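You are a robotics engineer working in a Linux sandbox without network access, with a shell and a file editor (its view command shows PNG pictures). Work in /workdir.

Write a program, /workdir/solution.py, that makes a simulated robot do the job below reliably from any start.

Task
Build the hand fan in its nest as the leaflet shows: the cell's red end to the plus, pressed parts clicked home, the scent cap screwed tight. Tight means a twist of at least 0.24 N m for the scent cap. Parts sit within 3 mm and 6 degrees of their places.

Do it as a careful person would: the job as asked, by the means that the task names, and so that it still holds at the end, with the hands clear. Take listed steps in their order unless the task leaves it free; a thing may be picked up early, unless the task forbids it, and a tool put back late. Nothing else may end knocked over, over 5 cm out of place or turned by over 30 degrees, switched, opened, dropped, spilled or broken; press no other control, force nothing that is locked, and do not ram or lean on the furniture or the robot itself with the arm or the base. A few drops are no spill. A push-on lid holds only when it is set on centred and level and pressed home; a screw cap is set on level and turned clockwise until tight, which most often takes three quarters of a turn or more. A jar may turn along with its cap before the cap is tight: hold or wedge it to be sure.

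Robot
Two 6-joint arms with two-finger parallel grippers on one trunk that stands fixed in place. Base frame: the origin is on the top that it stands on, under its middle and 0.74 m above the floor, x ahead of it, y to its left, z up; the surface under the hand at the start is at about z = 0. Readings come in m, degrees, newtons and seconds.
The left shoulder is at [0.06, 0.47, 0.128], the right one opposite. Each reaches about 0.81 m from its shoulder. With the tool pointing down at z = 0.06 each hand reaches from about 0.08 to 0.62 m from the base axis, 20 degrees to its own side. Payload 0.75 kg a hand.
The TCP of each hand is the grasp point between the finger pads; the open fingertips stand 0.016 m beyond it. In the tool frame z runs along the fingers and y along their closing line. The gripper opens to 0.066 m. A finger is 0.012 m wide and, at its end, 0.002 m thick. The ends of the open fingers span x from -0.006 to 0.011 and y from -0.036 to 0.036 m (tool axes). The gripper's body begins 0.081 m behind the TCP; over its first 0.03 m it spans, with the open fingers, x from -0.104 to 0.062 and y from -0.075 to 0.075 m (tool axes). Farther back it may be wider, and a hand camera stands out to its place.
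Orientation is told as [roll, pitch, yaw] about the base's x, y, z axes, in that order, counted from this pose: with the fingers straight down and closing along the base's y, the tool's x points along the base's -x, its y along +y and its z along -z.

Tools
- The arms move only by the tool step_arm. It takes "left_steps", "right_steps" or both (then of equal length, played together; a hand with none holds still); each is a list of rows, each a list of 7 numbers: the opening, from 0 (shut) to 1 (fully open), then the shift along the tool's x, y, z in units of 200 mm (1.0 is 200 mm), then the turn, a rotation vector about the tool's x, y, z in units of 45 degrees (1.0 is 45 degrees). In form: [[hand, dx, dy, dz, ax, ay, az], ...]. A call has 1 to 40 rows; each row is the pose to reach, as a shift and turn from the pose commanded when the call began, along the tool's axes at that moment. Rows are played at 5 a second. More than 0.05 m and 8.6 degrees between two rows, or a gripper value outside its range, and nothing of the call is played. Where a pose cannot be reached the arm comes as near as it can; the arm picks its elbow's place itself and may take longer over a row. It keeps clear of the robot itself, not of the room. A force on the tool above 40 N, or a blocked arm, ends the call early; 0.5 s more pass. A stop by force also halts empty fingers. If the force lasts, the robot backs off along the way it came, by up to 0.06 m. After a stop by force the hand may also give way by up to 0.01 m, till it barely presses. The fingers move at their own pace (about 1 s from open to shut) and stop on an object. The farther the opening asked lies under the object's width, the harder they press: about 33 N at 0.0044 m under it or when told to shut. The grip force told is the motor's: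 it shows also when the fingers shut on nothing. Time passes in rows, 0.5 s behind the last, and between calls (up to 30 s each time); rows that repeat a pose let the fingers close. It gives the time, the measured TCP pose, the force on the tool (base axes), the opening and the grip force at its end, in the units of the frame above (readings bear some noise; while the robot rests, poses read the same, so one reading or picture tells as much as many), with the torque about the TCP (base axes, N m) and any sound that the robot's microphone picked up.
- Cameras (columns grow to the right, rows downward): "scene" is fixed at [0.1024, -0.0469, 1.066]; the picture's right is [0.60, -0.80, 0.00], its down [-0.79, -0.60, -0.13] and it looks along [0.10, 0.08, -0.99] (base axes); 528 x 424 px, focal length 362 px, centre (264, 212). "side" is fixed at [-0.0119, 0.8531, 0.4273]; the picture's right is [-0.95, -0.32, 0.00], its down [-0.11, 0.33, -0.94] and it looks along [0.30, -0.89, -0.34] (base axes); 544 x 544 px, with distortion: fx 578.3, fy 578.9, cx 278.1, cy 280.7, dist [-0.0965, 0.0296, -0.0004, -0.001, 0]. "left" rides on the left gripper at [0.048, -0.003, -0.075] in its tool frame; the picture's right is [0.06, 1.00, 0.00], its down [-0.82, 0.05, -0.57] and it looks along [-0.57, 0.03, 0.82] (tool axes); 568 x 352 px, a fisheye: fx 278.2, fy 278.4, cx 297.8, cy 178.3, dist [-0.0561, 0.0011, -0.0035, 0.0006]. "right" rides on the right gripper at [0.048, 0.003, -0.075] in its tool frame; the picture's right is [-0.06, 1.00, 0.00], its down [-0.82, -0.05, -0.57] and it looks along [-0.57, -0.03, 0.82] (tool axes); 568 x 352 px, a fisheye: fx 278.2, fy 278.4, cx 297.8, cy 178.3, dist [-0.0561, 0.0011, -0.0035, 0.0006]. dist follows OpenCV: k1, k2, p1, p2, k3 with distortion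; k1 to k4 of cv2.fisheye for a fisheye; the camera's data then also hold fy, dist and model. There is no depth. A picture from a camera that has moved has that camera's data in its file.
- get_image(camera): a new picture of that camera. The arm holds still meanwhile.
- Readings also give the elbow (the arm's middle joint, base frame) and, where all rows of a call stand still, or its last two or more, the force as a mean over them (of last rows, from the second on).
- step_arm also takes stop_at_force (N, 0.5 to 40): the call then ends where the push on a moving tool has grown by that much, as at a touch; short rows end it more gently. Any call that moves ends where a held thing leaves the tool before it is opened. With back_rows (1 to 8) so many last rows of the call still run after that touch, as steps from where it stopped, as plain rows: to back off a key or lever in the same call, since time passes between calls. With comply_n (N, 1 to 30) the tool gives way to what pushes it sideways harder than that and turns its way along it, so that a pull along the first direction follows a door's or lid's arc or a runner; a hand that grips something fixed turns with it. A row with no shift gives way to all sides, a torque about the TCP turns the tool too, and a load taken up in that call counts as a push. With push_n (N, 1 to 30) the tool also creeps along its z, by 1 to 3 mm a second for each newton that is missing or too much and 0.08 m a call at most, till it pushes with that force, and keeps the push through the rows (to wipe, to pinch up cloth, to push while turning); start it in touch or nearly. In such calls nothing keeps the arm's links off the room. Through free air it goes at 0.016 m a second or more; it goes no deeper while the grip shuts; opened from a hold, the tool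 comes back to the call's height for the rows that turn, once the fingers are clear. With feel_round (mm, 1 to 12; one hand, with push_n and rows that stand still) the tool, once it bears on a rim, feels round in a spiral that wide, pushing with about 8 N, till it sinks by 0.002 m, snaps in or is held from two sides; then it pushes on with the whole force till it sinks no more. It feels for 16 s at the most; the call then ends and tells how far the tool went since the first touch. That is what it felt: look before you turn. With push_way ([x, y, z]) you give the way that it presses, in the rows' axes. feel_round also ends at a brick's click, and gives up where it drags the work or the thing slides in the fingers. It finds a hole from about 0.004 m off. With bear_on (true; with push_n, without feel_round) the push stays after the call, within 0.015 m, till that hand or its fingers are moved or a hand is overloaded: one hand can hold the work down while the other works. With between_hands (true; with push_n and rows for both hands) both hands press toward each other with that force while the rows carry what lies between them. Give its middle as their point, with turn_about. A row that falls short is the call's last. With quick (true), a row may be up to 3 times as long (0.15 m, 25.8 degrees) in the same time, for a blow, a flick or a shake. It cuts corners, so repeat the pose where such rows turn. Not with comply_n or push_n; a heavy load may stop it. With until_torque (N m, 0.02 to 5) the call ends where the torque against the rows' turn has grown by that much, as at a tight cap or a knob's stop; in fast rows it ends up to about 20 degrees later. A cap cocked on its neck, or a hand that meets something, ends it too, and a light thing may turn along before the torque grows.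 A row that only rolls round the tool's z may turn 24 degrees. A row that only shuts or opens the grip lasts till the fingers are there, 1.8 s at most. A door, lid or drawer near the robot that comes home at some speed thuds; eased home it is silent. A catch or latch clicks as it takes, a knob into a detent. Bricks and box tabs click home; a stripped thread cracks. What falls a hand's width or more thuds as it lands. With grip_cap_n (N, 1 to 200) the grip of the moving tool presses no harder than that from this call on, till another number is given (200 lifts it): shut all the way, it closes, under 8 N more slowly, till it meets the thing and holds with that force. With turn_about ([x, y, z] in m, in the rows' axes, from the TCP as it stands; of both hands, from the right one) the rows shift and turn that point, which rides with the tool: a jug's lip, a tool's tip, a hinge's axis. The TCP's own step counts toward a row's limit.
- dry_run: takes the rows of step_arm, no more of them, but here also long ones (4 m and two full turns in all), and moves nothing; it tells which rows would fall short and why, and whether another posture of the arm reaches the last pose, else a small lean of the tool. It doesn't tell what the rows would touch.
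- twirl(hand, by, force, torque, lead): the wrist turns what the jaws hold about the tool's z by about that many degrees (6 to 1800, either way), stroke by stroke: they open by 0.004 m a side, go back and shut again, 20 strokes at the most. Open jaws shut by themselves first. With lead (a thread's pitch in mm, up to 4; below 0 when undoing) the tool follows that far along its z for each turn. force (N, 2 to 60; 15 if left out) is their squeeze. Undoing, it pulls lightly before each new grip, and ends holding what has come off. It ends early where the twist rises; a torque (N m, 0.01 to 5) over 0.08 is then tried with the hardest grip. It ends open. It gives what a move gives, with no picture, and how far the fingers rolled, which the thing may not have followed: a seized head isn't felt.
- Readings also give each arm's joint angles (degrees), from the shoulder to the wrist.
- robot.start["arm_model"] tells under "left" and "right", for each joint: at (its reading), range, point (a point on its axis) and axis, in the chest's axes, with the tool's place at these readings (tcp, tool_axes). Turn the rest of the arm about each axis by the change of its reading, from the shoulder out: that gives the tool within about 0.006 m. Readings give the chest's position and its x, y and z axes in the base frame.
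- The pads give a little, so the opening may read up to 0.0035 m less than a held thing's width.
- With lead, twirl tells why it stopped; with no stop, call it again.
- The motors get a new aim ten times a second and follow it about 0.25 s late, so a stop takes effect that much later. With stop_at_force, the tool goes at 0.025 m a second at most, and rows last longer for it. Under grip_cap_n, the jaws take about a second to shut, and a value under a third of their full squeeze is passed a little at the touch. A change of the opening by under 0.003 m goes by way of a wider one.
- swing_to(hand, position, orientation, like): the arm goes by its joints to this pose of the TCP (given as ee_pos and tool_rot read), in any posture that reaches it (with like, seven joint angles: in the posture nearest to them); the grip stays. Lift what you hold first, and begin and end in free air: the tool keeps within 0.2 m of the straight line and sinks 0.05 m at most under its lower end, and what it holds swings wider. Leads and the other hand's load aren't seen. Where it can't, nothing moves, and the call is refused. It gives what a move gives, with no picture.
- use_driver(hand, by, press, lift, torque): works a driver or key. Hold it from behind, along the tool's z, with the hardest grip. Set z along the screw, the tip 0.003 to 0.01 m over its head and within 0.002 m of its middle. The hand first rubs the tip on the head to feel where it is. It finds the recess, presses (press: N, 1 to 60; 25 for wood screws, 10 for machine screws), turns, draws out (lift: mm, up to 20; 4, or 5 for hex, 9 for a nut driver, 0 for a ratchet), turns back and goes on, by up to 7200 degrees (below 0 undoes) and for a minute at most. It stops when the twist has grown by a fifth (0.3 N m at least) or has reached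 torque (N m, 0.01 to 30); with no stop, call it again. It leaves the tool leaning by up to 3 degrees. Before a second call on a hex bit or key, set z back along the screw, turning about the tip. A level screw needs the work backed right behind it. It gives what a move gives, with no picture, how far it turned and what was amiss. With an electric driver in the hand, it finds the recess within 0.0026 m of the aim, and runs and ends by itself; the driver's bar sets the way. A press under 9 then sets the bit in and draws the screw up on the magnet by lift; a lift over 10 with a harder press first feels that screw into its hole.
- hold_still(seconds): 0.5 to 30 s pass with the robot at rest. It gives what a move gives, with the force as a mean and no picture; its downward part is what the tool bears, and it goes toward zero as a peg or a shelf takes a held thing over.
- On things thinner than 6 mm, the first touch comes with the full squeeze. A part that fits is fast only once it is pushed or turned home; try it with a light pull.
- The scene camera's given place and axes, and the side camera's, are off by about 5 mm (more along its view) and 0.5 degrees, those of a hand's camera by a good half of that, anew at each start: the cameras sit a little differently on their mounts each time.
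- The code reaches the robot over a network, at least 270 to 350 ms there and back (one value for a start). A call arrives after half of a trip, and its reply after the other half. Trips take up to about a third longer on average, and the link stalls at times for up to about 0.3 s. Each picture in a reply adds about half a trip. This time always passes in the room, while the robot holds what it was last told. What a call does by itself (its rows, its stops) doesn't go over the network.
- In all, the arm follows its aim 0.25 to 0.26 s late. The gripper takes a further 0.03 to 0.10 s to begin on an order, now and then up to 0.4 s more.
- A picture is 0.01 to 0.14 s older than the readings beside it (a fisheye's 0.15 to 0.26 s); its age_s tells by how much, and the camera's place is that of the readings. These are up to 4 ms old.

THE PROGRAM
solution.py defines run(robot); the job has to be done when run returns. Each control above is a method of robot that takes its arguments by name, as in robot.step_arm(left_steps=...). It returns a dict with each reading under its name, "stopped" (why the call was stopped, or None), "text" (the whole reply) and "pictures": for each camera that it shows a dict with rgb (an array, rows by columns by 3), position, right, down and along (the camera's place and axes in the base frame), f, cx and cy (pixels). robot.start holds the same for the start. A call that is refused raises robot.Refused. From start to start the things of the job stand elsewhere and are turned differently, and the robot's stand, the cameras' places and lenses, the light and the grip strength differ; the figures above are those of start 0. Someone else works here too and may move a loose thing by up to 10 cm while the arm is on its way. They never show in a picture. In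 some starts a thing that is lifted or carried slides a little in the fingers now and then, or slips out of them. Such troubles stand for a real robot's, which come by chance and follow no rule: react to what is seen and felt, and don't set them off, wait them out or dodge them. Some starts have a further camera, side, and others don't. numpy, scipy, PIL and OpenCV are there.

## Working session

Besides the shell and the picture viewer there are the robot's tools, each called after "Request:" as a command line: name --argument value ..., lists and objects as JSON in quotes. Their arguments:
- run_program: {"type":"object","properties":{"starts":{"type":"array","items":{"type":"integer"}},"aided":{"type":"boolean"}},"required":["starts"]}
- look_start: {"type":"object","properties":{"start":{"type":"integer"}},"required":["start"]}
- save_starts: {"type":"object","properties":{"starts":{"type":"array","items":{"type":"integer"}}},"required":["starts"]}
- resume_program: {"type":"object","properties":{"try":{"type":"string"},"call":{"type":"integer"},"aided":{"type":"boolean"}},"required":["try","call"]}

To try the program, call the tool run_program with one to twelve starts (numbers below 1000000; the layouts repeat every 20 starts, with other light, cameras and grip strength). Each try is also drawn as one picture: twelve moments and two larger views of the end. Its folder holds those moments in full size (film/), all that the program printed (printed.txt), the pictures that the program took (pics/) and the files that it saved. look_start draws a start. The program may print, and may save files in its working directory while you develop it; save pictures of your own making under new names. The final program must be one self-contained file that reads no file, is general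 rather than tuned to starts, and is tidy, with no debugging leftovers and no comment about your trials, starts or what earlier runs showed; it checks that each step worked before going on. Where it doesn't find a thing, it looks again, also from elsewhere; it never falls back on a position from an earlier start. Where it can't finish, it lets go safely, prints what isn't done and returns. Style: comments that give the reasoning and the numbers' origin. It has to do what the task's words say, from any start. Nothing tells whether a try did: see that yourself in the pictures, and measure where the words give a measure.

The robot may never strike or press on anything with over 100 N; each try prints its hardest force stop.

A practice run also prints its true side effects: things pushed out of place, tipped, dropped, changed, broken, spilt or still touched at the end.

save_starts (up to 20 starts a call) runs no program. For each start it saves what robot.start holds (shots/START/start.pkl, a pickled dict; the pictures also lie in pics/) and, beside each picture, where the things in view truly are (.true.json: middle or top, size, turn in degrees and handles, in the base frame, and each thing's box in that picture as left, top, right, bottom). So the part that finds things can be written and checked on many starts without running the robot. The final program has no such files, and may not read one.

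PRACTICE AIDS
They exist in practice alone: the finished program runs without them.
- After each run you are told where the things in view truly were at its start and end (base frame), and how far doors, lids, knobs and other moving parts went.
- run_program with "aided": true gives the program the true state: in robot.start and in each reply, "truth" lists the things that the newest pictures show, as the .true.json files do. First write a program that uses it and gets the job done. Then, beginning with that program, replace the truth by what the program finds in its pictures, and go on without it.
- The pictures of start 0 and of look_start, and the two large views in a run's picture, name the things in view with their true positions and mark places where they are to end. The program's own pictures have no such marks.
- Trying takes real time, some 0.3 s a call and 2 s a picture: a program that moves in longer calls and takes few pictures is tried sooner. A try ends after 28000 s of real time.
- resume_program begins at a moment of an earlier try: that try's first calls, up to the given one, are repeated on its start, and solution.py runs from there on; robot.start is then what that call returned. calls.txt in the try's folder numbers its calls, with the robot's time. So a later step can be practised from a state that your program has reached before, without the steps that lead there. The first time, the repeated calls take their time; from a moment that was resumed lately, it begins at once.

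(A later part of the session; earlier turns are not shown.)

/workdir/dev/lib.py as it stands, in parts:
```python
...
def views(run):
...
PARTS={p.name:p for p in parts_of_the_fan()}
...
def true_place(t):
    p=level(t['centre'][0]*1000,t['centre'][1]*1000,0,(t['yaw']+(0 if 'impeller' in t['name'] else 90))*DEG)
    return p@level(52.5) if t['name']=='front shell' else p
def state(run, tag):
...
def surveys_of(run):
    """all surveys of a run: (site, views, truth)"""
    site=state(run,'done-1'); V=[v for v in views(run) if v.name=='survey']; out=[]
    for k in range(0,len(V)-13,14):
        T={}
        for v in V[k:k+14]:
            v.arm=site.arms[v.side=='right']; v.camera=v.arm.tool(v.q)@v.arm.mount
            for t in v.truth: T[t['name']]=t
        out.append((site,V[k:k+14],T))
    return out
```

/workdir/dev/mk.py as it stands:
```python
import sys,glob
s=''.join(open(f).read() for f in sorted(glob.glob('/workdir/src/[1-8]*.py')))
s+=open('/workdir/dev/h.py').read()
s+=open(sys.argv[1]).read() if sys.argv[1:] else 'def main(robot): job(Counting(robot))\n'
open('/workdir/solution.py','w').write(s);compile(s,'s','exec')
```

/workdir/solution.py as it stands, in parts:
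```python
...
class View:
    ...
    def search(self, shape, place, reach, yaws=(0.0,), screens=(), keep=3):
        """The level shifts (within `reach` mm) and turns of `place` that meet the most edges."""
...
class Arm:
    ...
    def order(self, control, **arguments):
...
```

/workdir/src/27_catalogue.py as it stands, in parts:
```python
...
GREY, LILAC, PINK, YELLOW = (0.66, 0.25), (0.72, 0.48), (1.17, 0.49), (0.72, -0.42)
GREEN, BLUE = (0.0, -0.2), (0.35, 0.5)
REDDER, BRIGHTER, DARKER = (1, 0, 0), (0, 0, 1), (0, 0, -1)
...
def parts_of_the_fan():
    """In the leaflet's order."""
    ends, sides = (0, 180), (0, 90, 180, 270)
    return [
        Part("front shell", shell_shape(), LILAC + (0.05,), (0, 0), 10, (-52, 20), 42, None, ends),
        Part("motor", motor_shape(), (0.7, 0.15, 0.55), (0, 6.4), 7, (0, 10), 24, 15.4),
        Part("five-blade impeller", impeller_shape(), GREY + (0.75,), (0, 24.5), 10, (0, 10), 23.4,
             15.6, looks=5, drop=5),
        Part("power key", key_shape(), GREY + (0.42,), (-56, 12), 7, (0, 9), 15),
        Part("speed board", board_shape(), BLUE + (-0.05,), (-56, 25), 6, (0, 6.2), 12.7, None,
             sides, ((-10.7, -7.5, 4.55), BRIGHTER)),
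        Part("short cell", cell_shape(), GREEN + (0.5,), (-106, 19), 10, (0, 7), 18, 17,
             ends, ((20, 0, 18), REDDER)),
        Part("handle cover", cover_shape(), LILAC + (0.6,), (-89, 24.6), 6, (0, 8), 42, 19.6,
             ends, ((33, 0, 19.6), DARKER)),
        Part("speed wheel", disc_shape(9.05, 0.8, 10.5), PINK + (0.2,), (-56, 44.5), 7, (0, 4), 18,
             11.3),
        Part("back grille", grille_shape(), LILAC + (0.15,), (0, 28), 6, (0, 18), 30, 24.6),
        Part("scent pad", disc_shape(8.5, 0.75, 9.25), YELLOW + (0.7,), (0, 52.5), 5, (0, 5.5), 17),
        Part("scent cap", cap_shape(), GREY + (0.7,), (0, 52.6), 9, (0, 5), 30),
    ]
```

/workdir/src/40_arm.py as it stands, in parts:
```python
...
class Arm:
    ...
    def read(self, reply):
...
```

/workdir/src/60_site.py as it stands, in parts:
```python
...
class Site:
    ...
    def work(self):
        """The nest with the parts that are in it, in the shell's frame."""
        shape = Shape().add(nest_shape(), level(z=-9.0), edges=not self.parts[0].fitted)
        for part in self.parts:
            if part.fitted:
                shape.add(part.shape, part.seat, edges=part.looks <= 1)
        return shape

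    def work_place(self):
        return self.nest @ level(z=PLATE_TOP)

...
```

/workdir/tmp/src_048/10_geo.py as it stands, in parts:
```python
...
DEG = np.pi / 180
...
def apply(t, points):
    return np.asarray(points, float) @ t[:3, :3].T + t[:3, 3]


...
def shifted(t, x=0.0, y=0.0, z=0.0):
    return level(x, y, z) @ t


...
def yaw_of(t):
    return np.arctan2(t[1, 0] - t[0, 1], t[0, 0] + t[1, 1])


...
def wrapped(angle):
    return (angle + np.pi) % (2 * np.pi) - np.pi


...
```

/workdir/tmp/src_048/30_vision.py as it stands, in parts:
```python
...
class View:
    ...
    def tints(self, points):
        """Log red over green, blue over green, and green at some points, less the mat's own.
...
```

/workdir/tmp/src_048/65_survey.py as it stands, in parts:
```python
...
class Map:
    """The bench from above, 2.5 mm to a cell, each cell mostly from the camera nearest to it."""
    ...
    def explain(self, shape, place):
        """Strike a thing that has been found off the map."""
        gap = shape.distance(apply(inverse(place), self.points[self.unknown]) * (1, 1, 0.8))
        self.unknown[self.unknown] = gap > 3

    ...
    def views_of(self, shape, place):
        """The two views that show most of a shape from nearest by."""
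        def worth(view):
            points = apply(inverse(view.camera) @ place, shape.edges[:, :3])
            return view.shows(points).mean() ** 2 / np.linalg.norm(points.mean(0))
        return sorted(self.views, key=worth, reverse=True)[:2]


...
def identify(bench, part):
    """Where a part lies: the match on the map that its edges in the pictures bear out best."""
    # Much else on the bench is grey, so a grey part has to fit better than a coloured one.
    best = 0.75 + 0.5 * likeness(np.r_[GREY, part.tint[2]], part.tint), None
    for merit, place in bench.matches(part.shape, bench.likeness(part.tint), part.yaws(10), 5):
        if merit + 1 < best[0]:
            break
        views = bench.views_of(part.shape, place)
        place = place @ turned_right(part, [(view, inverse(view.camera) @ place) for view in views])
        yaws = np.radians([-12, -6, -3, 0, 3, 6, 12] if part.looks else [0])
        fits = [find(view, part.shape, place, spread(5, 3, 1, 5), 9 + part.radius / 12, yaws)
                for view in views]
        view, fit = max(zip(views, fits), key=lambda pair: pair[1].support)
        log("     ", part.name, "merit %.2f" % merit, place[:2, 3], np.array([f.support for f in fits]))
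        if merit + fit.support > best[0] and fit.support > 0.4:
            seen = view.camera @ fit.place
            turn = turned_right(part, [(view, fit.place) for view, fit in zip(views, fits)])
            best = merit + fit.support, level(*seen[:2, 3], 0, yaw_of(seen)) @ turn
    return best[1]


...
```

View /workdir/tmp/a.png

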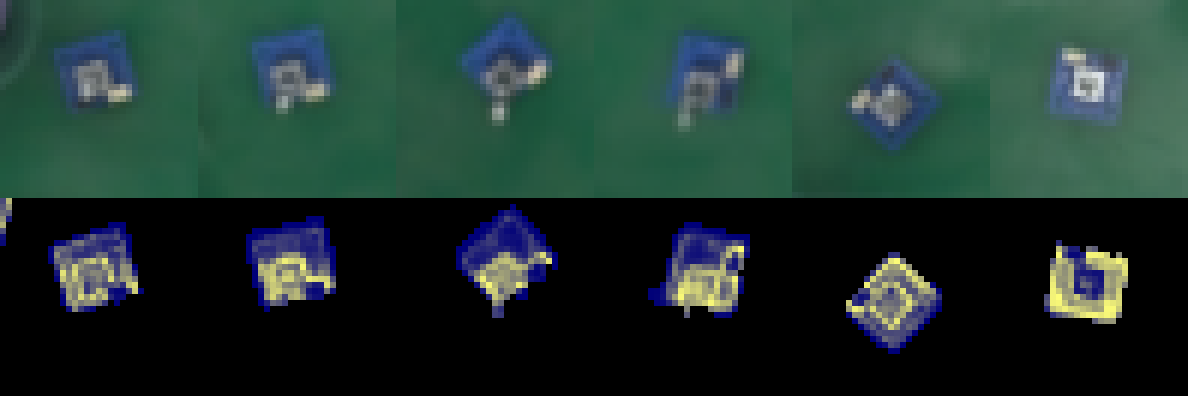

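```bash
cd /workdir; nproc; cat > tmp/det2.py <<'E'
exec(open('/workdir/dev/lib.py').read())
from multiprocessing import Pool
L=[]
def log(*a): L.append(a)
def one(r):
    out=[]
    try: S=surveys_of(r)
    except Exception as e: return []
    for k,(site,V,T) in enumerate(S[:3]):
        b=Map(V); loose=[]
        for p in site.parts:
            t=T.get(p.name); p.fitted=t is not None and np.linalg.norm(apply(site.work_place()@p.seat,(0,0,0))[:2]-true_place(t)[:2,3])<8
        for i,p in enumerate(site.parts):
            if any(q.fitted for q in site.parts[i:]): p.fitted=True
        b.explain(site.work(),site.work_place())
        for p in site.parts:
            if p.fitted or p.name not in T: continue
            L.clear(); pl=identify(b,p); tr=true_place(T[p.name])
            C=[(float(l[2][6:]),l[4].max(),np.hypot(*(l[3]-tr[:2,3]))) for l in L if str(l[2]).startswith('merit')]
            good=max([c for c in C if c[2]<25],key=lambda c:c[0]+c[1],default=(0,0,99)); bad=max([c[0]+c[1] for c in C if c[2]>=25],default=0)
            e=dy=99
            if pl is not None: b.explain(p.shape,pl); e=np.hypot(*(pl-tr)[:2,3]); dy=wrapped(yaw_of(pl)-yaw_of(tr))/DEG*(not p.round)
            out.append((r,k,p.name,e,dy,*good,bad))
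    return out
if __name__=='__main__':
    R=[os.path.basename(os.path.dirname(f)) for f in sorted(glob.glob('/workdir/runs/*/state_done-1.pkl'))]
    with Pool(int(os.environ.get('NP',2))) as P: O=sum(P.map(one,R,1),[])
    print(len(R),'runs')
    for n in PARTS:
        A=np.array([o[3:] for o in O if o[2]==n]); ok=(A[:,0]<14)&(np.abs(A[:,1])<10)
        print(f'{n:20}',len(A),'bad',(~ok).sum(),'err',np.percentile(A[ok,0],[50,100]),'merit',np.percentile(A[:,2],[0,10,50]),'sup',np.percentile(A[:,3],[0,10,50]),'off',np.percentile(A[:,4],[50,90]),'margin',np.percentile(A[:,2]+A[:,3]-A[:,5],[0,10]))
    for o in O:
        if not(o[3]<14 and abs(o[4])<10): print(o[:3],np.array(o[3:]))
E
time NP=$(nproc) python3 tmp/det2.py
```

```text
2
6 runs
front shell          9 bad 3 err [ 3.35 10.63] merit [0.   0.   0.42] sup [0.   0.   0.91] off [10.9 99. ] margin [-0.56 -0.51]
motor                9 bad 3 err [ 3.93 10.12] merit [0.   0.   0.75] sup [0.   0.   0.77] off [ 5.1 99. ] margin [-0.93 -0.75]
five-blade impeller  10 bad 2 err [4.1  9.95] merit [0.  0.  0.6] sup [0. 0. 1.] off [ 7.76 99.  ] margin [-0.76 -0.69]
power key            12 bad 2 err [ 4.22 11.45] merit [0.   0.08 0.82] sup [0.   0.07 0.87] off [ 5.83 90.25] margin [-1.12 -0.82]
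speed board          14 bad 3 err [ 3.99 10.86] merit [0.35 0.35 0.43] sup [0.51 0.55 0.66] off [11.46 16.59] margin [0.33 0.39]
short cell           14 bad 0 err [ 4.99 14.  ] merit [0.62 0.62 0.69] sup [0.84 0.89 0.94] off [3.41 9.51] margin [1.47 1.53]
handle cover         15 bad 3 err [2.53 7.52] merit [0.8  0.84 0.89] sup [0.7  0.79 0.93] off [ 4.61 12.01] margin [1.57 1.71]
speed wheel          15 bad 0 err [ 4.32 13.99] merit [0.49 0.56 0.67] sup [0.81 0.82 0.89] off [ 3.   13.59] margin [1.44 1.45]
back grille          15 bad 3 err [2.1  6.55] merit [0.56 0.57 0.64] sup [0.86 0.89 0.95] off [ 4.92 14.04] margin [1.5  1.53]
scent pad            15 bad 3 err [3.94 6.7 ] merit [0.45 0.48 0.57] sup [0.87 0.88 0.92] off [ 2.83 12.54] margin [1.39 1.4 ]
scent cap            15 bad 3 err [1.96 7.65] merit [0.7  0.72 0.86] sup [0.92 1.   1.  ] off [ 2.24 15.56] margin [1.7  1.72]
('043_start62', 1, 'speed board') [99.   99.    0.35  0.57 19.16  0.5 ]
('043_start62', 2, 'front shell') [99.   99.    0.    0.   99.    0.56]
('043_start62', 2, 'motor') [99.   99.    0.57  0.34  0.71  1.15]
('043_start62', 2, 'speed board') [99.   99.    0.35  0.54 16.19  0.56]
('043_start78', 0, 'speed board') [99.   99.    0.42  0.51 13.65  0.54]
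('043_start78', 0, 'handle cover') [15.18 -0.5   0.95  0.95 12.01  0.  ]
('043_start78', 0, 'back grille') [14.33 -0.    0.59  0.91 14.04  0.  ]
('043_start78', 0, 'scent pad') [14.33 -0.    0.54  0.87 12.54  0.  ]
('043_start78', 0, 'scent cap') [14.71 -0.    0.75  1.   16.62  0.  ]
('043_start78', 1, 'front shell') [99.   99.    0.    0.   99.    0.49]
('043_start78', 1, 'motor') [99.   99.    0.    0.   99.    0.93]
('043_start78', 1, 'five-blade impeller') [99.   99.    0.    0.   99.    0.76]
('043_start78', 1, 'power key') [99.   99.    0.    0.   99.    1.09]
('043_start78', 1, 'handle cover') [15.04 -0.48  0.96  0.98 12.01  0.  ]
('043_start78', 1, 'back grille') [14.04 -0.    0.64  0.94 14.04  0.  ]
('043_start78', 1, 'scent pad') [14.14 -0.    0.57  0.92 12.54  0.  ]
('043_start78', 1, 'scent cap') [14.65 -0.    0.87  0.92 14.14  0.  ]
('043_start78', 2, 'front shell') [99.   99.    0.    0.   99.    0.48]
('043_start78', 2, 'motor') [99.   99.    0.    0.   99.    0.71]
('043_start78', 2, 'five-blade impeller') [99.   99.    0.    0.   99.    0.68]
('043_start78', 2, 'power key') [99.   99.    0.    0.   99.    1.12]
('043_start78', 2, 'handle cover') [14.89 -0.45  0.95  0.82 12.17  0.  ]
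('043_start78', 2, 'back grille') [14.24 -0.    0.56  0.98 14.08  0.  ]
('043_start78', 2, 'scent pad') [14.11 -0.    0.54  0.9  12.54  0.  ]
('043_start78', 2, 'scent cap') [14.22 -0.    0.76  1.   16.51  0.  ]
real	1m18.119s
user	2m17.169s
sys	0m2.156s
```

```bash
cd /workdir; python3 - <<'E'
s=open('dev/lib.py').read()
s=s.replace("site=state(run,'done-1'); V=","site=state(run,'done-1' if glob.glob(f'/workdir/runs/{run}*/state_done-1.pkl') else 'sighted'); V=")
open('dev/lib.py','w').write(s)
s=open('tmp/det2.py').read()
s=s.replace("sorted(glob.glob('/workdir/runs/*/state_done-1.pkl'))]","sorted(glob.glob('/workdir/runs/*/state_done-1.pkl')+glob.glob('/workdir/runs/0[23]*/state_sighted.pkl'))]")
s=s.replace("if p.fitted or p.name not in T: continue","if p.fitted or p.name not in T or (sys.argv[1:] and p.name not in sys.argv[1:]): continue").replace("A[:,0]<14","A[:,0]<18").replace("o[3]<14","o[3]<18").replace("for n in PARTS:","for n in sys.argv[1:] or PARTS:")
s=s.replace("p.fitted=t is not None and","p.fitted=t is not None and (t['centre'][2]*1000>p.top/2+7) or t is not None and")
open('tmp/det2.py','w').write(s)
exec(open('/workdir/dev/lib.py').read())
def log(*a): pass
for f in sorted(glob.glob('/workdir/runs/*/state_done-1.pkl')+glob.glob('/workdir/runs/03[45]*/state_sighted.pkl')):
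    r=f.split('/')[-2]; site,V,T=surveys_of(r)[0]; b=Map(V); tr=true_place(T['speed board'])
    m=(np.linalg.norm(b.points[...,:2]-tr[:2,3],axis=2)<35)&b.unknown; t=b.tints[m]; t=t[t[:,2]<np.median(t[:,2])+.05]; print(r,np.median(t,0),np.percentile(t[:,1],90).round(2))
E
```

```text
043_start62 [ 0.19  0.57 -0.22] 0.77
043_start63 [ 0.22  0.51 -0.17] 0.74
043_start76 [ 0.15  0.44 -0.14] 0.66
043_start77 [ 0.25  0.55 -0.28] 0.67
043_start78 [ 0.25  0.56 -0.27] 0.71
043_start79 [0.43 0.46 0.03] 0.55
```

```bash
cd /workdir; (time python3 tmp/det2.py 'speed board') 2>&1 | head -20; python3 - <<'E'
p='src/27_catalogue.py'; s=open(p).read()
s=s.replace("(0.35, 0.5)","(0.22, 0.66)").replace("BLUE + (-0.05,)","BLUE + (-0.15,)")
open(p,'w').write(s)
p='src/65_survey.py'; s=open(p).read()
s=s.replace('''        views = bench.views_of(part.shape, place)
        place = place @ turned''','''        views = bench.views_of(part.shape, place)
        ray = place[:3, 3] - views[0].camera[:3, 3]  # the map is drawn 10 mm above the bench
        place = shifted(place, *ray[:2] / ray[2] * min(0, np.median(part.points[:, 2]) - 10))
        place = place @ turned''')
open(p,'w').write(s)
E
time python3 tmp/det2.py
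```

```text
16 runs
speed board          14 bad 3 err [ 3.99 10.86] merit [0.35 0.35 0.43] sup [0.51 0.55 0.66] off [11.46 16.59] margin [0.33 0.39]
('043_start62', 1, 'speed board') [99.   99.    0.35  0.57 19.16  0.5 ]
('043_start62', 2, 'speed board') [99.   99.    0.35  0.54 16.19  0.56]
('043_start78', 0, 'speed board') [99.   99.    0.42  0.51 13.65  0.54]

real	0m33.240s
user	0m55.584s
sys	0m2.172s
16 runs
front shell          6 bad 0 err [ 3.35 10.63] merit [0.37 0.4  0.46] sup [0.91 0.91 0.94] off [ 4.63 13.33] margin [0.5  0.64]
motor                7 bad 1 err [ 3.93 10.12] merit [0.57 0.62 0.77] sup [0.34 0.59 0.78] off [5.02 8.51] margin [-0.24  0.16]
five-blade impeller  8 bad 0 err [4.1  9.95] merit [0.58 0.59 0.61] sup [0.99 0.99 1.  ] off [4.95 9.  ] margin [1.57 1.58]
power key            10 bad 0 err [ 4.26 11.34] merit [0.75 0.77 0.86] sup [0.72 0.76 0.88] off [4.21 6.59] margin [1.58 1.61]
speed board          14 bad 0 err [ 5.34 11.42] merit [0.5  0.5  0.54] sup [0.63 0.65 0.71] off [ 6.15 11.54] margin [1.14 1.18]
short cell           14 bad 0 err [ 4.92 14.01] merit [0.62 0.62 0.69] sup [0.87 0.89 0.94] off [5.03 9.82] margin [1.5  1.53]
handle cover         15 bad 0 err [ 3.25 15.18] merit [0.8  0.84 0.89] sup [0.7  0.79 0.93] off [ 4.61 12.01] margin [1.57 1.71]
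speed wheel          15 bad 0 err [ 4.26 14.01] merit [0.49 0.56 0.67] sup [0.82 0.83 0.89] off [ 3.04 13.59] margin [1.43 1.46]
back grille          15 bad 0 err [ 3.32 14.33] merit [0.56 0.57 0.64] sup [0.86 0.89 0.95] off [ 4.92 14.04] margin [1.5  1.53]
scent pad            15 bad 0 err [ 4.38 14.34] merit [0.45 0.48 0.57] sup [0.86 0.88 0.92] off [ 3.54 13.39] margin [1.39 1.4 ]
scent cap            15 bad 0 err [ 2.19 14.71] merit [0.7  0.72 0.86] sup [0.92 1.   1.  ] off [ 2.24 15.56] margin [1.7  1.72]
('043_start62', 2, 'motor') [99.   99.    0.57  0.34  0.71  1.15]
real	1m1.763s
user	1m53.500s
sys	0m1.832s
```

```bash
cd /workdir; cat > src/00_doc.txt <<'E'
"""Builds the hand fan in its nest, in the leaflet's order.

The hand cameras map the bench, and each part is measured by fitting a model of its edges to the
pictures. The motors' readings are some millimetres and degrees off, but a part in the fingers and
its seat are seen by the same camera in nearly the same posture, so that error cancels. Every step
is checked by sight, by the fingers' width or by the click; a step that fails is taken up again
after a fresh look at the bench.

Lengths are in mm, angles in radians, forces in N and twists in N m unless said otherwise.
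"""
E
cat > dev/final.py <<'E'
import glob,re,subprocess,sys
s=open('/workdir/src/00_doc.txt').read()+''.join(open(f).read() for f in sorted(glob.glob('/workdir/src/[1-8]*.py')))
s=''.join(l for l in s.splitlines(True) if not re.match(r'\s*(log|note|checkpoint|watch|trace)\(',l))
out=sys.argv[1] if sys.argv[1:] else '/workdir/solution.py'
open(out,'w').write(s.rstrip()+'\n'); compile(s,'s','exec')
assert not re.search(r'\b(log|note|checkpoint|watch|trace|truth)\(',re.sub(r'np\.log|def trace|self\.trace','',s))
print(len(s.splitlines()),'lines; long:',[i+1 for i,l in enumerate(s.splitlines()) if len(l)>100])
E
python3 dev/final.py tmp/final.py; python3 -m pyflakes tmp/final.py; python3 dev/mk.py; timeout 500 python3 tmp/fake.py 2>&1 | tail -5
```

```text
2025 lines; long: [254, 748, 871, 1369, 1433, 1707, 1736, 1746, 1891]
                            ~~~~~~~^^^^^^^^^^^^^^^^^^^^^^^^^^^^^^^^^^^^^^^^^^^^^
  File "/workdir/src/80_job.py", line 31, in persist
    if step(site):
       ~~~~^^^^^^
TypeError: <lambda>() takes 0 positional arguments but 1 was given
python3.13: No module named pyflakes
```

```bash
cd /workdir; cat tmp/fake.py
```

```text
# kinematic dry run of the planner over the saved layouts
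exec(open('/workdir/dev/lib.py').read())
import types
VERB='-v' in sys.argv
LINES=[]
def log(*a):
    if VERB: print(*a)
    LINES.append(a)
def checkpoint(*a,**k): pass
def truth(*a): return ''
def trace(*a): pass
def watch(*a): pass
def follow(self,path,force=None,**o):
    for q in path:
        if force is None and SITE is not None:
            c=clearance(apply(self.tool(q),HAND_BODY),SITE.fixtures[-2:]); self.least=min(getattr(self,'least',99),c)
    self.q=np.array(path[-1]); self.calls=getattr(self,'calls',0)+1
Arm.follow=follow
def jaws(self,o,**k): self.opening=o; self.width=o if o>0 else CUR[0].width-1
Arm.jaws=jaws; Arm.rest=lambda s:None
def swing(self,q): self.q=q; self.in_step=True
Arm.swing=swing
CUR=[None]
def look(arm): return None
def measure(*a,**k): part=[x for x in a if isinstance(x,Part)][0]; CUR[0]=part; return part.place
def check_load(*a,**k): return True
def see_work(site,*a,**k): return site.work_place()
def engage(arm,goal): arm.slide(goal); arm.heard.append('snap'); return True
def press(*a): return True
def inspect(*a): return None,True
Arm.bear_down=lambda s,g,*a: s.slide(g,0) or 0
def held_as_seen(*a): return None,0
def twist_on(arm,count=1): return 0. if count>1 or arm.opening else .4
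SITE=None
def layout(s):
    T={}
    for f in glob.glob(f'/workdir/shots/{s}/pics/*.true.json'):
        d=json.load(open(f)); d=d['things'] if isinstance(d,dict) else d
        for t in d: T[t['name']]=t
    r=types.SimpleNamespace(start=pickle.load(open(f'/workdir/shots/{s}/start.pkl','rb'))); site=Site(r)
    lx,ly=np.array(T['hand fan leaflet']['centre'][:2])*1000
    ring=(round((lx-180)/50)*50,round((ly+10)/50)*50-10); site.nest=level(*ring)
    for p in site.parts: p.place=true_place(T[p.name])
    for n,t in T.items():
        if n not in PARTS and 'leaflet' not in n:
            a,b,h=np.array(t['size'])*1000; site.fixtures.append((Shape().box(-a/2,a/2,-b/2,b/2,0,30),level(*np.array(t['centre'][:2])*1000,0,t['yaw']*DEG)))
    site.fixtures+=[(leaflet_shape(),level(lx,ly,0,(T['hand fan leaflet']['yaw']+90)*DEG)@level(-102)),(Shape().box(ring[0]+272,ring[0]+500,-900,900,0,900),np.eye(4))]
    for a in site.arms: a.q=a.posture(parking_place(a)); a.mount=pose(np.eye(3),(48,0,-75)); a.in_step=True
    return site
def take_stock(*a): raise SystemError('lost')
def survey(*a): pass
if __name__=='__main__':
  for s in [int(a) for a in sys.argv[1:] if a[0]!='-'] or range(20):
    SITE=site=layout(s); LINES.clear(); t=time.time()
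    try:
        for part in site.parts: persist(site,part.name,lambda: advance(site,part),4)
        tighten(site); res='ok'
    except (Interrupted,SystemError) as e: res='FAIL %s'%e
    moves=[l for l in LINES if l[0]=='##']
    print(s,site.nest[:2,3],res,' '.join('%s%s%s%d'%(l[1].split()[-1][:3],'' if l[3] else '~',l[2][0].upper(),l[5]) for l in moves),[l[1:] for l in LINES if l[0]=='## tighten'],'room',[round(getattr(a,'least',99)) for a in site.arms],'%.0fs'%(time.time()-t),flush=True)
```

Request:
run_program --starts '[82,84,85,86,87,88,89,81]' --aided true

```text
start 82: the program ran to its end; ended at 1601 s after 1132 calls; force stops 0; side effects: none; picture: runs/050_start82/film.png
truly, at the start (base frame, m): front shell middle [0.226, 0.117, 0.017], turned 86.0 degrees; power key middle [0.419, 0.239, 0.006], turned 18.0 degrees; speed board middle [0.551, 0.346, 0.014], turned 132.0 degrees; scent pad middle [0.255, -0.17, 0.005], turned 171.0 degrees; motor middle [0.349, 0.354, 0.014], turned 16.0 degrees; five-blade impeller middle [0.277, 0.242, 0.008], turned -115.0 degrees; short cell middle [0.206, -0.127, 0.009], turned -132.0 degrees; handle cover middle [0.266, -0.226, 0.01], turned -78.0 degrees; speed wheel middle [0.358, -0.031, 0.006], turned 10.0 degrees; back grille middle [0.389, -0.215, 0.015], turned 23.0 degrees; scent cap middle [0.453, -0.067, 0.007], turned 175.0 degrees; short cell rest middle [0.277, -0.077, 0.004], turned -13.0 degrees; hand fan leaflet middle [0.589, 0.043, 0.133], turned -89.0 degrees; three-blade propeller middle [0.384, -0.369, 0.01], turned -70.0 degrees; speed knob middle [0.28, -0.4, 0.007], turned -90.0 degrees
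truly, at the end (base frame, m): front shell middle [0.348, 0.041, 0.027], turned -90.0 degrees; power key middle [0.344, 0.041, 0.028], turned 57.0 degrees; speed board middle [0.344, 0.041, 0.049], turned -89.0 degrees; scent pad middle [0.4, 0.041, 0.068], turned 158.0 degrees; motor middle [0.4, 0.041, 0.03], turned -84.0 degrees; five-blade impeller middle [0.4, 0.041, 0.042], turned -126.0 degrees; short cell middle [0.294, 0.04, 0.037], turned -90.0 degrees; handle cover middle [0.311, 0.04, 0.045], turned -90.0 degrees; speed wheel middle [0.344, 0.041, 0.061], turned 33.0 degrees; back grille middle [0.4, 0.041, 0.053], turned 38.0 degrees; scent cap middle [0.4, 0.041, 0.07], turned -168.0 degrees; battery lid middle [0.275, -0.485, 0.009], turned -88.0 degrees; speed knob middle [0.28, -0.4, 0.007], turned -90.0 degrees; three-blade propeller middle [0.384, -0.369, 0.01], turned -70.0 degrees; long cell middle [0.255, -0.595, 0.013], turned -90.0 degrees; long cell middle [0.295, -0.595, 0.013], turned -90.0 degrees
fitting the handle cover: it has slid in the fingers
tightening the scent cap: it took a twist of only about 0.24 N m
The fan is built.

start 84: the program ran to its end; ended at 1588 s after 1135 calls; force stops 0; side effects: none; picture: runs/050_start84/film.png
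truly, at the start (base frame, m): front shell middle [0.395, 0.095, 0.017], turned -75.0 degrees; power key middle [0.26, 0.136, 0.006], turned 166.0 degrees; speed board middle [0.587, 0.236, 0.014], turned 156.0 degrees; scent pad middle [0.292, -0.167, 0.005], turned 30.0 degrees; motor middle [0.479, -0.137, 0.014], turned -86.0 degrees; five-blade impeller middle [0.468, 0.277, 0.008], turned -43.0 degrees; short cell middle [0.242, -0.106, 0.009], turned 11.0 degrees; handle cover middle [0.485, -0.23, 0.01], turned 30.0 degrees; speed wheel middle [0.238, -0.347, 0.006], turned -103.0 degrees; back grille middle [0.371, -0.313, 0.015], turned -129.0 degrees; scent cap middle [0.558, -0.375, 0.007], turned 52.0 degrees; short cell rest middle [0.37, -0.175, 0.004], turned 0.0 degrees; three-blade propeller middle [0.434, -0.469, 0.01], turned -70.0 degrees; speed knob middle [0.33, -0.5, 0.007], turned -90.0 degrees; hand fan leaflet middle [0.639, -0.06, 0.133], turned -90.0 degrees; battery lid middle [0.325, -0.585, 0.009], turned -88.0 degrees
truly, at the end (base frame, m): front shell middle [0.397, -0.06, 0.027], turned -90.0 degrees; power key middle [0.393, -0.06, 0.028], turned 57.0 degrees; speed board middle [0.393, -0.061, 0.049], turned -88.0 degrees; scent pad middle [0.449, -0.06, 0.068], turned -60.0 degrees; motor middle [0.449, -0.06, 0.03], turned -84.0 degrees; five-blade impeller middle [0.45, -0.06, 0.042], turned 42.0 degrees; short cell middle [0.343, -0.06, 0.038], turned -90.0 degrees; handle cover middle [0.36, -0.06, 0.045], turned -90.0 degrees; speed wheel middle [0.393, -0.061, 0.061], turned -141.0 degrees; back grille middle [0.449, -0.06, 0.053], turned -151.0 degrees; scent cap middle [0.449, -0.06, 0.07], turned 22.0 degrees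; speed knob middle [0.33, -0.5, 0.007], turned -90.0 degrees; battery lid middle [0.325, -0.585, 0.009], turned -88.0 degrees; three-blade propeller middle [0.434, -0.469, 0.01], turned -70.0 degrees; long cell middle [0.305, -0.695, 0.013], turned -90.0 degrees; long cell middle [0.345, -0.695, 0.013], turned -90.0 degrees
fitting the five-blade impeller: it has turned in the fingers
fitting the back grille: stopped in row 1 (right hand): the held thing left the tool; the commanded pose is now the measured one
tightening the scent cap: it took a twist of only about 0.22 N m
The fan is built.

start 85: the program ran to its end; ended at 1356 s after 936 calls; force stops 0; side effects: none; picture: runs/050_start85/film.png
truly, at the start (base frame, m): front shell middle [0.381, 0.114, 0.017], turned -102.0 degrees; power key middle [0.467, 0.021, 0.006], turned -104.0 degrees; speed board middle [0.305, 0.357, 0.014], turned 100.0 degrees; scent pad middle [0.259, -0.302, 0.005], turned 49.0 degrees; motor middle [0.402, 0.207, 0.014], turned -141.0 degrees; five-blade impeller middle [0.309, 0.23, 0.008], turned 0.0 degrees; short cell middle [0.387, -0.23, 0.009], turned 35.0 degrees; handle cover middle [0.416, -0.136, 0.01], turned -106.0 degrees; speed wheel middle [0.174, -0.069, 0.006], turned 170.0 degrees; back grille middle [0.263, -0.225, 0.015], turned -94.0 degrees; scent cap middle [0.164, -0.235, 0.007], turned 109.0 degrees; short cell rest middle [0.32, -0.125, 0.004], turned 0.0 degrees; hand fan leaflet middle [0.591, -0.002, 0.133], turned -90.0 degrees; three-blade propeller middle [0.384, -0.419, 0.01], turned -70.0 degrees; speed knob middle [0.28, -0.45, 0.007], turned -90.0 degrees
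truly, at the end (base frame, m): front shell middle [0.347, -0.01, 0.027], turned -90.0 degrees; power key middle [0.343, -0.01, 0.028], turned 99.0 degrees; speed board middle [0.344, -0.01, 0.049], turned -90.0 degrees; scent pad middle [0.4, -0.011, 0.068], turned -108.0 degrees; motor middle [0.4, -0.011, 0.03], turned -162.0 degrees; five-blade impeller middle [0.399, -0.011, 0.042], turned -23.0 degrees; short cell middle [0.294, -0.01, 0.037], turned -91.0 degrees; handle cover middle [0.311, -0.01, 0.045], turned -90.0 degrees; speed wheel middle [0.344, -0.01, 0.061], turned 149.0 degrees; back grille middle [0.4, -0.011, 0.053], turned 154.0 degrees; scent cap middle [0.4, -0.011, 0.07], turned -81.0 degrees; speed knob middle [0.28, -0.45, 0.007], turned -90.0 degrees; battery lid middle [0.275, -0.535, 0.009], turned -88.0 degrees; three-blade propeller middle [0.384, -0.419, 0.01], turned -70.0 degrees; long cell middle [0.255, -0.645, 0.013], turned -90.0 degrees; long cell middle [0.295, -0.645, 0.013], turned -90.0 degrees
tightening the scent cap: it took a twist of only about 0.20 N m
The fan is built.

start 86: the program ran to its end; ended at 1303 s after 952 calls; force stops 0; side effects: none; picture: runs/050_start86/film.png
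truly, at the start (base frame, m): front shell middle [0.256, 0.176, 0.017], turned -87.0 degrees; power key middle [0.268, 0.006, 0.006], turned -6.0 degrees; speed board middle [0.1, 0.146, 0.014], turned -95.0 degrees; scent pad middle [0.38, -0.077, 0.005], turned -125.0 degrees; motor middle [0.434, 0.285, 0.014], turned -21.0 degrees; five-blade impeller middle [0.362, 0.351, 0.008], turned 72.0 degrees; short cell middle [0.342, -0.149, 0.009], turned -23.0 degrees; handle cover middle [0.419, -0.016, 0.01], turned 86.0 degrees; speed wheel middle [0.277, -0.191, 0.006], turned 162.0 degrees; back grille middle [0.199, -0.049, 0.015], turned -95.0 degrees; scent cap middle [0.283, -0.099, 0.007], turned 43.0 degrees; short cell rest middle [0.32, -0.025, 0.004], turned 0.0 degrees; hand fan leaflet middle [0.589, 0.105, 0.133], turned -89.0 degrees; three-blade propeller middle [0.384, -0.319, 0.01], turned -70.0 degrees; speed knob middle [0.28, -0.35, 0.007], turned -90.0 degrees; battery lid middle [0.275, -0.435, 0.009], turned -88.0 degrees
truly, at the end (base frame, m): front shell middle [0.348, 0.09, 0.027], turned -90.0 degrees; power key middle [0.345, 0.09, 0.028], turned 57.0 degrees; scent pad middle [0.401, 0.09, 0.068], turned -150.0 degrees; motor middle [0.401, 0.089, 0.03], turned -20.0 degrees; five-blade impeller middle [0.401, 0.089, 0.042], turned 50.0 degrees; short cell middle [0.295, 0.09, 0.037], turned -90.0 degrees; handle cover middle [0.312, 0.09, 0.045], turned -90.0 degrees; speed wheel middle [0.345, 0.089, 0.061], turned 163.0 degrees; back grille middle [0.401, 0.089, 0.053], turned -82.0 degrees; scent cap middle [0.401, 0.089, 0.07], turned 58.0 degrees; battery lid middle [0.275, -0.435, 0.009], turned -88.0 degrees; long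 cell middle [0.255, -0.545, 0.013], turned -90.0 degrees; speed knob middle [0.28, -0.35, 0.007], turned -90.0 degrees; long cell middle [0.295, -0.545, 0.013], turned -90.0 degrees; long cell rest middle [0.275, -0.545, 0.004], turned -90.0 degrees; back guard middle [0.415, -0.495, 0.022], turned -90.0 degrees
fitting the speed board: it is no longer where it was
The fan is built.

start 87: the program ran to its end; ended at 1529 s after 1045 calls; force stops 0; side effects: none; picture: runs/050_start87/film.png
truly, at the start (base frame, m): front shell middle [0.376, 0.115, 0.017], turned -64.0 degrees; power key middle [0.462, 0.382, 0.006], turned -23.0 degrees; speed board middle [0.262, 0.364, 0.014], turned 167.0 degrees; scent pad middle [0.294, -0.2, 0.005], turned 35.0 degrees; motor middle [0.531, 0.288, 0.014], turned 28.0 degrees; five-blade impeller middle [0.299, 0.288, 0.008], turned 40.0 degrees; short cell middle [0.546, -0.219, 0.009], turned 13.0 degrees; handle cover middle [0.224, -0.126, 0.01], turned 95.0 degrees; speed wheel middle [0.456, -0.154, 0.006], turned 17.0 degrees; back grille middle [0.422, -0.07, 0.015], turned -114.0 degrees; scent cap middle [0.37, -0.161, 0.007], turned -178.0 degrees; short cell rest middle [0.32, -0.075, 0.004], turned 0.0 degrees; hand fan leaflet middle [0.589, 0.04, 0.133], turned -90.0 degrees; three-blade propeller middle [0.384, -0.369, 0.01], turned -70.0 degrees; speed knob middle [0.28, -0.4, 0.007], turned -90.0 degrees; battery lid middle [0.275, -0.485, 0.009], turned -88.0 degrees
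truly, at the end (base frame, m): front shell middle [0.348, 0.04, 0.027], turned -90.0 degrees; power key middle [0.345, 0.039, 0.028], turned -3.0 degrees; speed board middle [0.344, 0.039, 0.049], turned -89.0 degrees; scent pad middle [0.401, 0.039, 0.068], turned -3.0 degrees; motor middle [0.401, 0.039, 0.03], turned 48.0 degrees; five-blade impeller middle [0.401, 0.039, 0.042], turned 9.0 degrees; short cell middle [0.295, 0.04, 0.038], turned -90.0 degrees; handle cover middle [0.312, 0.04, 0.045], turned -90.0 degrees; speed wheel middle [0.344, 0.039, 0.061], turned 18.0 degrees; back grille middle [0.401, 0.039, 0.053], turned -109.0 degrees; scent cap middle [0.401, 0.039, 0.07], turned 151.0 degrees; battery lid middle [0.275, -0.485, 0.009], turned -88.0 degrees; speed knob middle [0.28, -0.4, 0.007], turned -90.0 degrees; long cell middle [0.255, -0.595, 0.013], turned -90.0 degrees; three-blade propeller middle [0.384, -0.369, 0.01], turned -70.0 degrees; long cell middle [0.295, -0.595, 0.013], turned -90.0 degrees
tightening the scent cap: it took a twist of only about 0.23 N m
The fan is built.

start 88: the program ran to its end; ended at 1181 s after 808 calls; force stops 0; side effects: none; picture: runs/050_start88/film.png
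truly, at the start (base frame, m): front shell middle [0.229, 0.051, 0.017], turned -66.0 degrees; power key middle [0.314, 0.157, 0.006], turned 55.0 degrees; speed board middle [0.38, 0.188, 0.014], turned -86.0 degrees; scent pad middle [0.249, -0.237, 0.005], turned -33.0 degrees; motor middle [0.354, 0.087, 0.014], turned -84.0 degrees; five-blade impeller middle [0.229, 0.184, 0.008], turned 97.0 degrees; short cell middle [0.422, 0.04, 0.009], turned -137.0 degrees; handle cover middle [0.275, -0.331, 0.01], turned 49.0 degrees; speed wheel middle [0.229, -0.155, 0.006], turned -53.0 degrees; back grille middle [0.518, -0.376, 0.015], turned 120.0 degrees; scent cap middle [0.154, -0.105, 0.007], turned -164.0 degrees; short cell rest middle [0.32, -0.175, 0.004], turned 0.0 degrees; hand fan leaflet middle [0.589, -0.06, 0.133], turned -90.0 degrees; three-blade propeller middle [0.384, -0.469, 0.01], turned -70.0 degrees; speed knob middle [0.28, -0.5, 0.007], turned -90.0 degrees
truly, at the end (base frame, m): front shell middle [0.347, -0.06, 0.027], turned -90.0 degrees; power key middle [0.314, 0.157, 0.006], turned 55.0 degrees; speed board middle [0.38, 0.188, 0.014], turned -86.0 degrees; scent pad middle [0.249, -0.237, 0.005], turned -33.0 degrees; motor middle [0.399, -0.06, 0.03], turned -156.0 degrees; five-blade impeller middle [0.159, -0.134, 0.015], turned 2.0 degrees; short cell middle [0.422, 0.04, 0.009], turned -137.0 degrees; handle cover middle [0.275, -0.331, 0.01], turned 49.0 degrees; speed wheel middle [0.229, -0.155, 0.006], turned -53.0 degrees; back grille middle [0.518, -0.376, 0.015], turned 120.0 degrees; scent cap middle [0.153, -0.105, 0.007], turned -165.0 degrees; speed knob middle [0.28, -0.5, 0.007], turned -90.0 degrees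; three-blade propeller middle [0.384, -0.469, 0.01], turned -70.0 degrees; battery lid middle [0.275, -0.585, 0.009], turned -88.0 degrees; long cell middle [0.255, -0.695, 0.013], turned -90.0 degrees; long cell middle [0.295, -0.695, 0.013], turned -90.0 degrees
fitting the five-blade impeller: stopped in row 14 (left hand): the held thing left the tool; the commanded pose is now the measured one
fitting the five-blade impeller: it is not to be seen
fitting the five-blade impeller: it is not to be seen
fitting the five-blade impeller: it is not to be seen
fitting the five-blade impeller: it is not to be seen
fitting the five-blade impeller: it is not to be seen
fitting the five-blade impeller: it is not to be seen
fitting the five-blade impeller: it is not to be seen
fitting the five-blade impeller: it is not to be seen
fitting the five-blade impeller: it is not to be seen
fitting the five-blade impeller: it is not to be seen
fitting the five-blade impeller: it is not to be seen
Not done: fitting the five-blade impeller, fitting the power key, fitting the speed board, fitting the short cell, fitting the handle cover, fitting the speed wheel, fitting the back grille, fitting the scent pad, fitting the scent cap, tightening the scent cap

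start 89: the program ran to its end; ended at 1275 s after 870 calls; force stops 0; side effects: none; picture: runs/050_start89/film.png
truly, at the start (base frame, m): front shell middle [0.147, 0.288, 0.017], turned -159.0 degrees; power key middle [0.172, 0.159, 0.006], turned 163.0 degrees; speed board middle [0.425, 0.206, 0.014], turned 32.0 degrees; scent pad middle [0.128, -0.226, 0.005], turned 64.0 degrees; motor middle [0.331, 0.216, 0.014], turned -30.0 degrees; five-blade impeller middle [0.189, 0.045, 0.008], turned -148.0 degrees; short cell middle [0.24, -0.129, 0.009], turned 74.0 degrees; handle cover middle [0.33, -0.175, 0.01], turned -93.0 degrees; speed wheel middle [0.132, -0.057, 0.006], turned 111.0 degrees; back grille middle [0.312, -0.291, 0.015], turned 87.0 degrees; scent cap middle [0.169, -0.358, 0.007], turned -110.0 degrees; hand fan leaflet middle [0.489, -0.06, 0.133], turned -90.0 degrees; short cell rest middle [0.22, -0.175, 0.004], turned 0.0 degrees; three-blade propeller middle [0.284, -0.469, 0.01], turned -70.0 degrees
truly, at the end (base frame, m): front shell middle [0.248, -0.06, 0.027], turned -90.0 degrees; power key middle [0.245, -0.061, 0.028], turned 63.0 degrees; speed board middle [0.244, -0.061, 0.049], turned -90.0 degrees; motor middle [0.301, -0.061, 0.03], turned -49.0 degrees; five-blade impeller middle [0.301, -0.06, 0.042], turned -166.0 degrees; short cell middle [0.195, -0.06, 0.038], turned -92.0 degrees; handle cover middle [0.212, -0.06, 0.045], turned -90.0 degrees; speed wheel middle [0.244, -0.061, 0.061], turned 172.0 degrees; back grille middle [0.301, -0.061, 0.053], turned 77.0 degrees; scent cap middle [0.301, -0.061, 0.07], turned -136.0 degrees; three-blade propeller middle [0.284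, -0.469, 0.01], turned -70.0 degrees; speed knob middle [0.18, -0.5, 0.007], turned -90.0 degrees; battery lid middle [0.175, -0.585, 0.009], turned -88.0 degrees; back guard middle [0.315, -0.645, 0.022], turned -90.0 degrees; long cell middle [0.195, -0.695, 0.013], turned -90.0 degrees; long cell middle [0.155, -0.695, 0.013], turned -90.0 degrees
fitting the short cell: stopped in row 8 (right hand): the held thing left the tool; the commanded pose is now the measured one
The fan is built.

start 81: the program ran to its end; ended at 1380 s after 973 calls; force stops 0; side effects: none; picture: runs/050_start81/film.png
truly, at the start (base frame, m): front shell middle [0.172, 0.059, 0.017], turned 35.0 degrees; power key middle [0.331, 0.295, 0.006], turned 113.0 degrees; speed board middle [0.557, 0.312, 0.014], turned 162.0 degrees; scent pad middle [0.387, -0.026, 0.005], turned 76.0 degrees; motor middle [0.177, 0.337, 0.014], turned -144.0 degrees; five-blade impeller middle [0.362, 0.217, 0.008], turned -165.0 degrees; short cell middle [0.38, 0.146, 0.009], turned 80.0 degrees; handle cover middle [0.399, -0.168, 0.01], turned 155.0 degrees; speed wheel middle [0.286, -0.292, 0.006], turned 178.0 degrees; back grille middle [0.511, -0.237, 0.015], turned 172.0 degrees; scent cap middle [0.231, -0.169, 0.007], turned 1.0 degrees; short cell rest middle [0.32, -0.075, 0.004], turned 0.0 degrees; hand fan leaflet middle [0.56, 0.047, 0.133], turned -92.0 degrees; three-blade propeller middle [0.384, -0.369, 0.01], turned -70.0 degrees; speed knob middle [0.28, -0.4, 0.007], turned -90.0 degrees
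truly, at the end (base frame, m): front shell middle [0.348, 0.039, 0.027], turned -90.0 degrees; power key middle [0.344, 0.039, 0.028], turned 133.0 degrees; speed board middle [0.344, 0.04, 0.049], turned -92.0 degrees; motor middle [0.4, 0.039, 0.03], turned -85.0 degrees; five-blade impeller middle [0.4, 0.04, 0.042], turned -167.0 degrees; short cell middle [0.294, 0.04, 0.037], turned -90.0 degrees; handle cover middle [0.311, 0.04, 0.045], turned -90.0 degrees; speed wheel middle [0.344, 0.04, 0.061], turned -141.0 degrees; back grille middle [0.4, 0.039, 0.053], turned 144.0 degrees; scent cap middle [0.4, 0.039, 0.07], turned 14.0 degrees; battery lid middle [0.275, -0.485, 0.009], turned -88.0 degrees; speed knob middle [0.28, -0.4, 0.007], turned -90.0 degrees; long cell middle [0.255, -0.595, 0.013], turned -90.0 degrees; three-blade propeller middle [0.384, -0.369, 0.01], turned -70.0 degrees; long cell middle [0.295, -0.595, 0.013], turned -90.0 degrees; long cell rest middle [0.275, -0.595, 0.004], turned -90.0 degrees
The fan is built.
```

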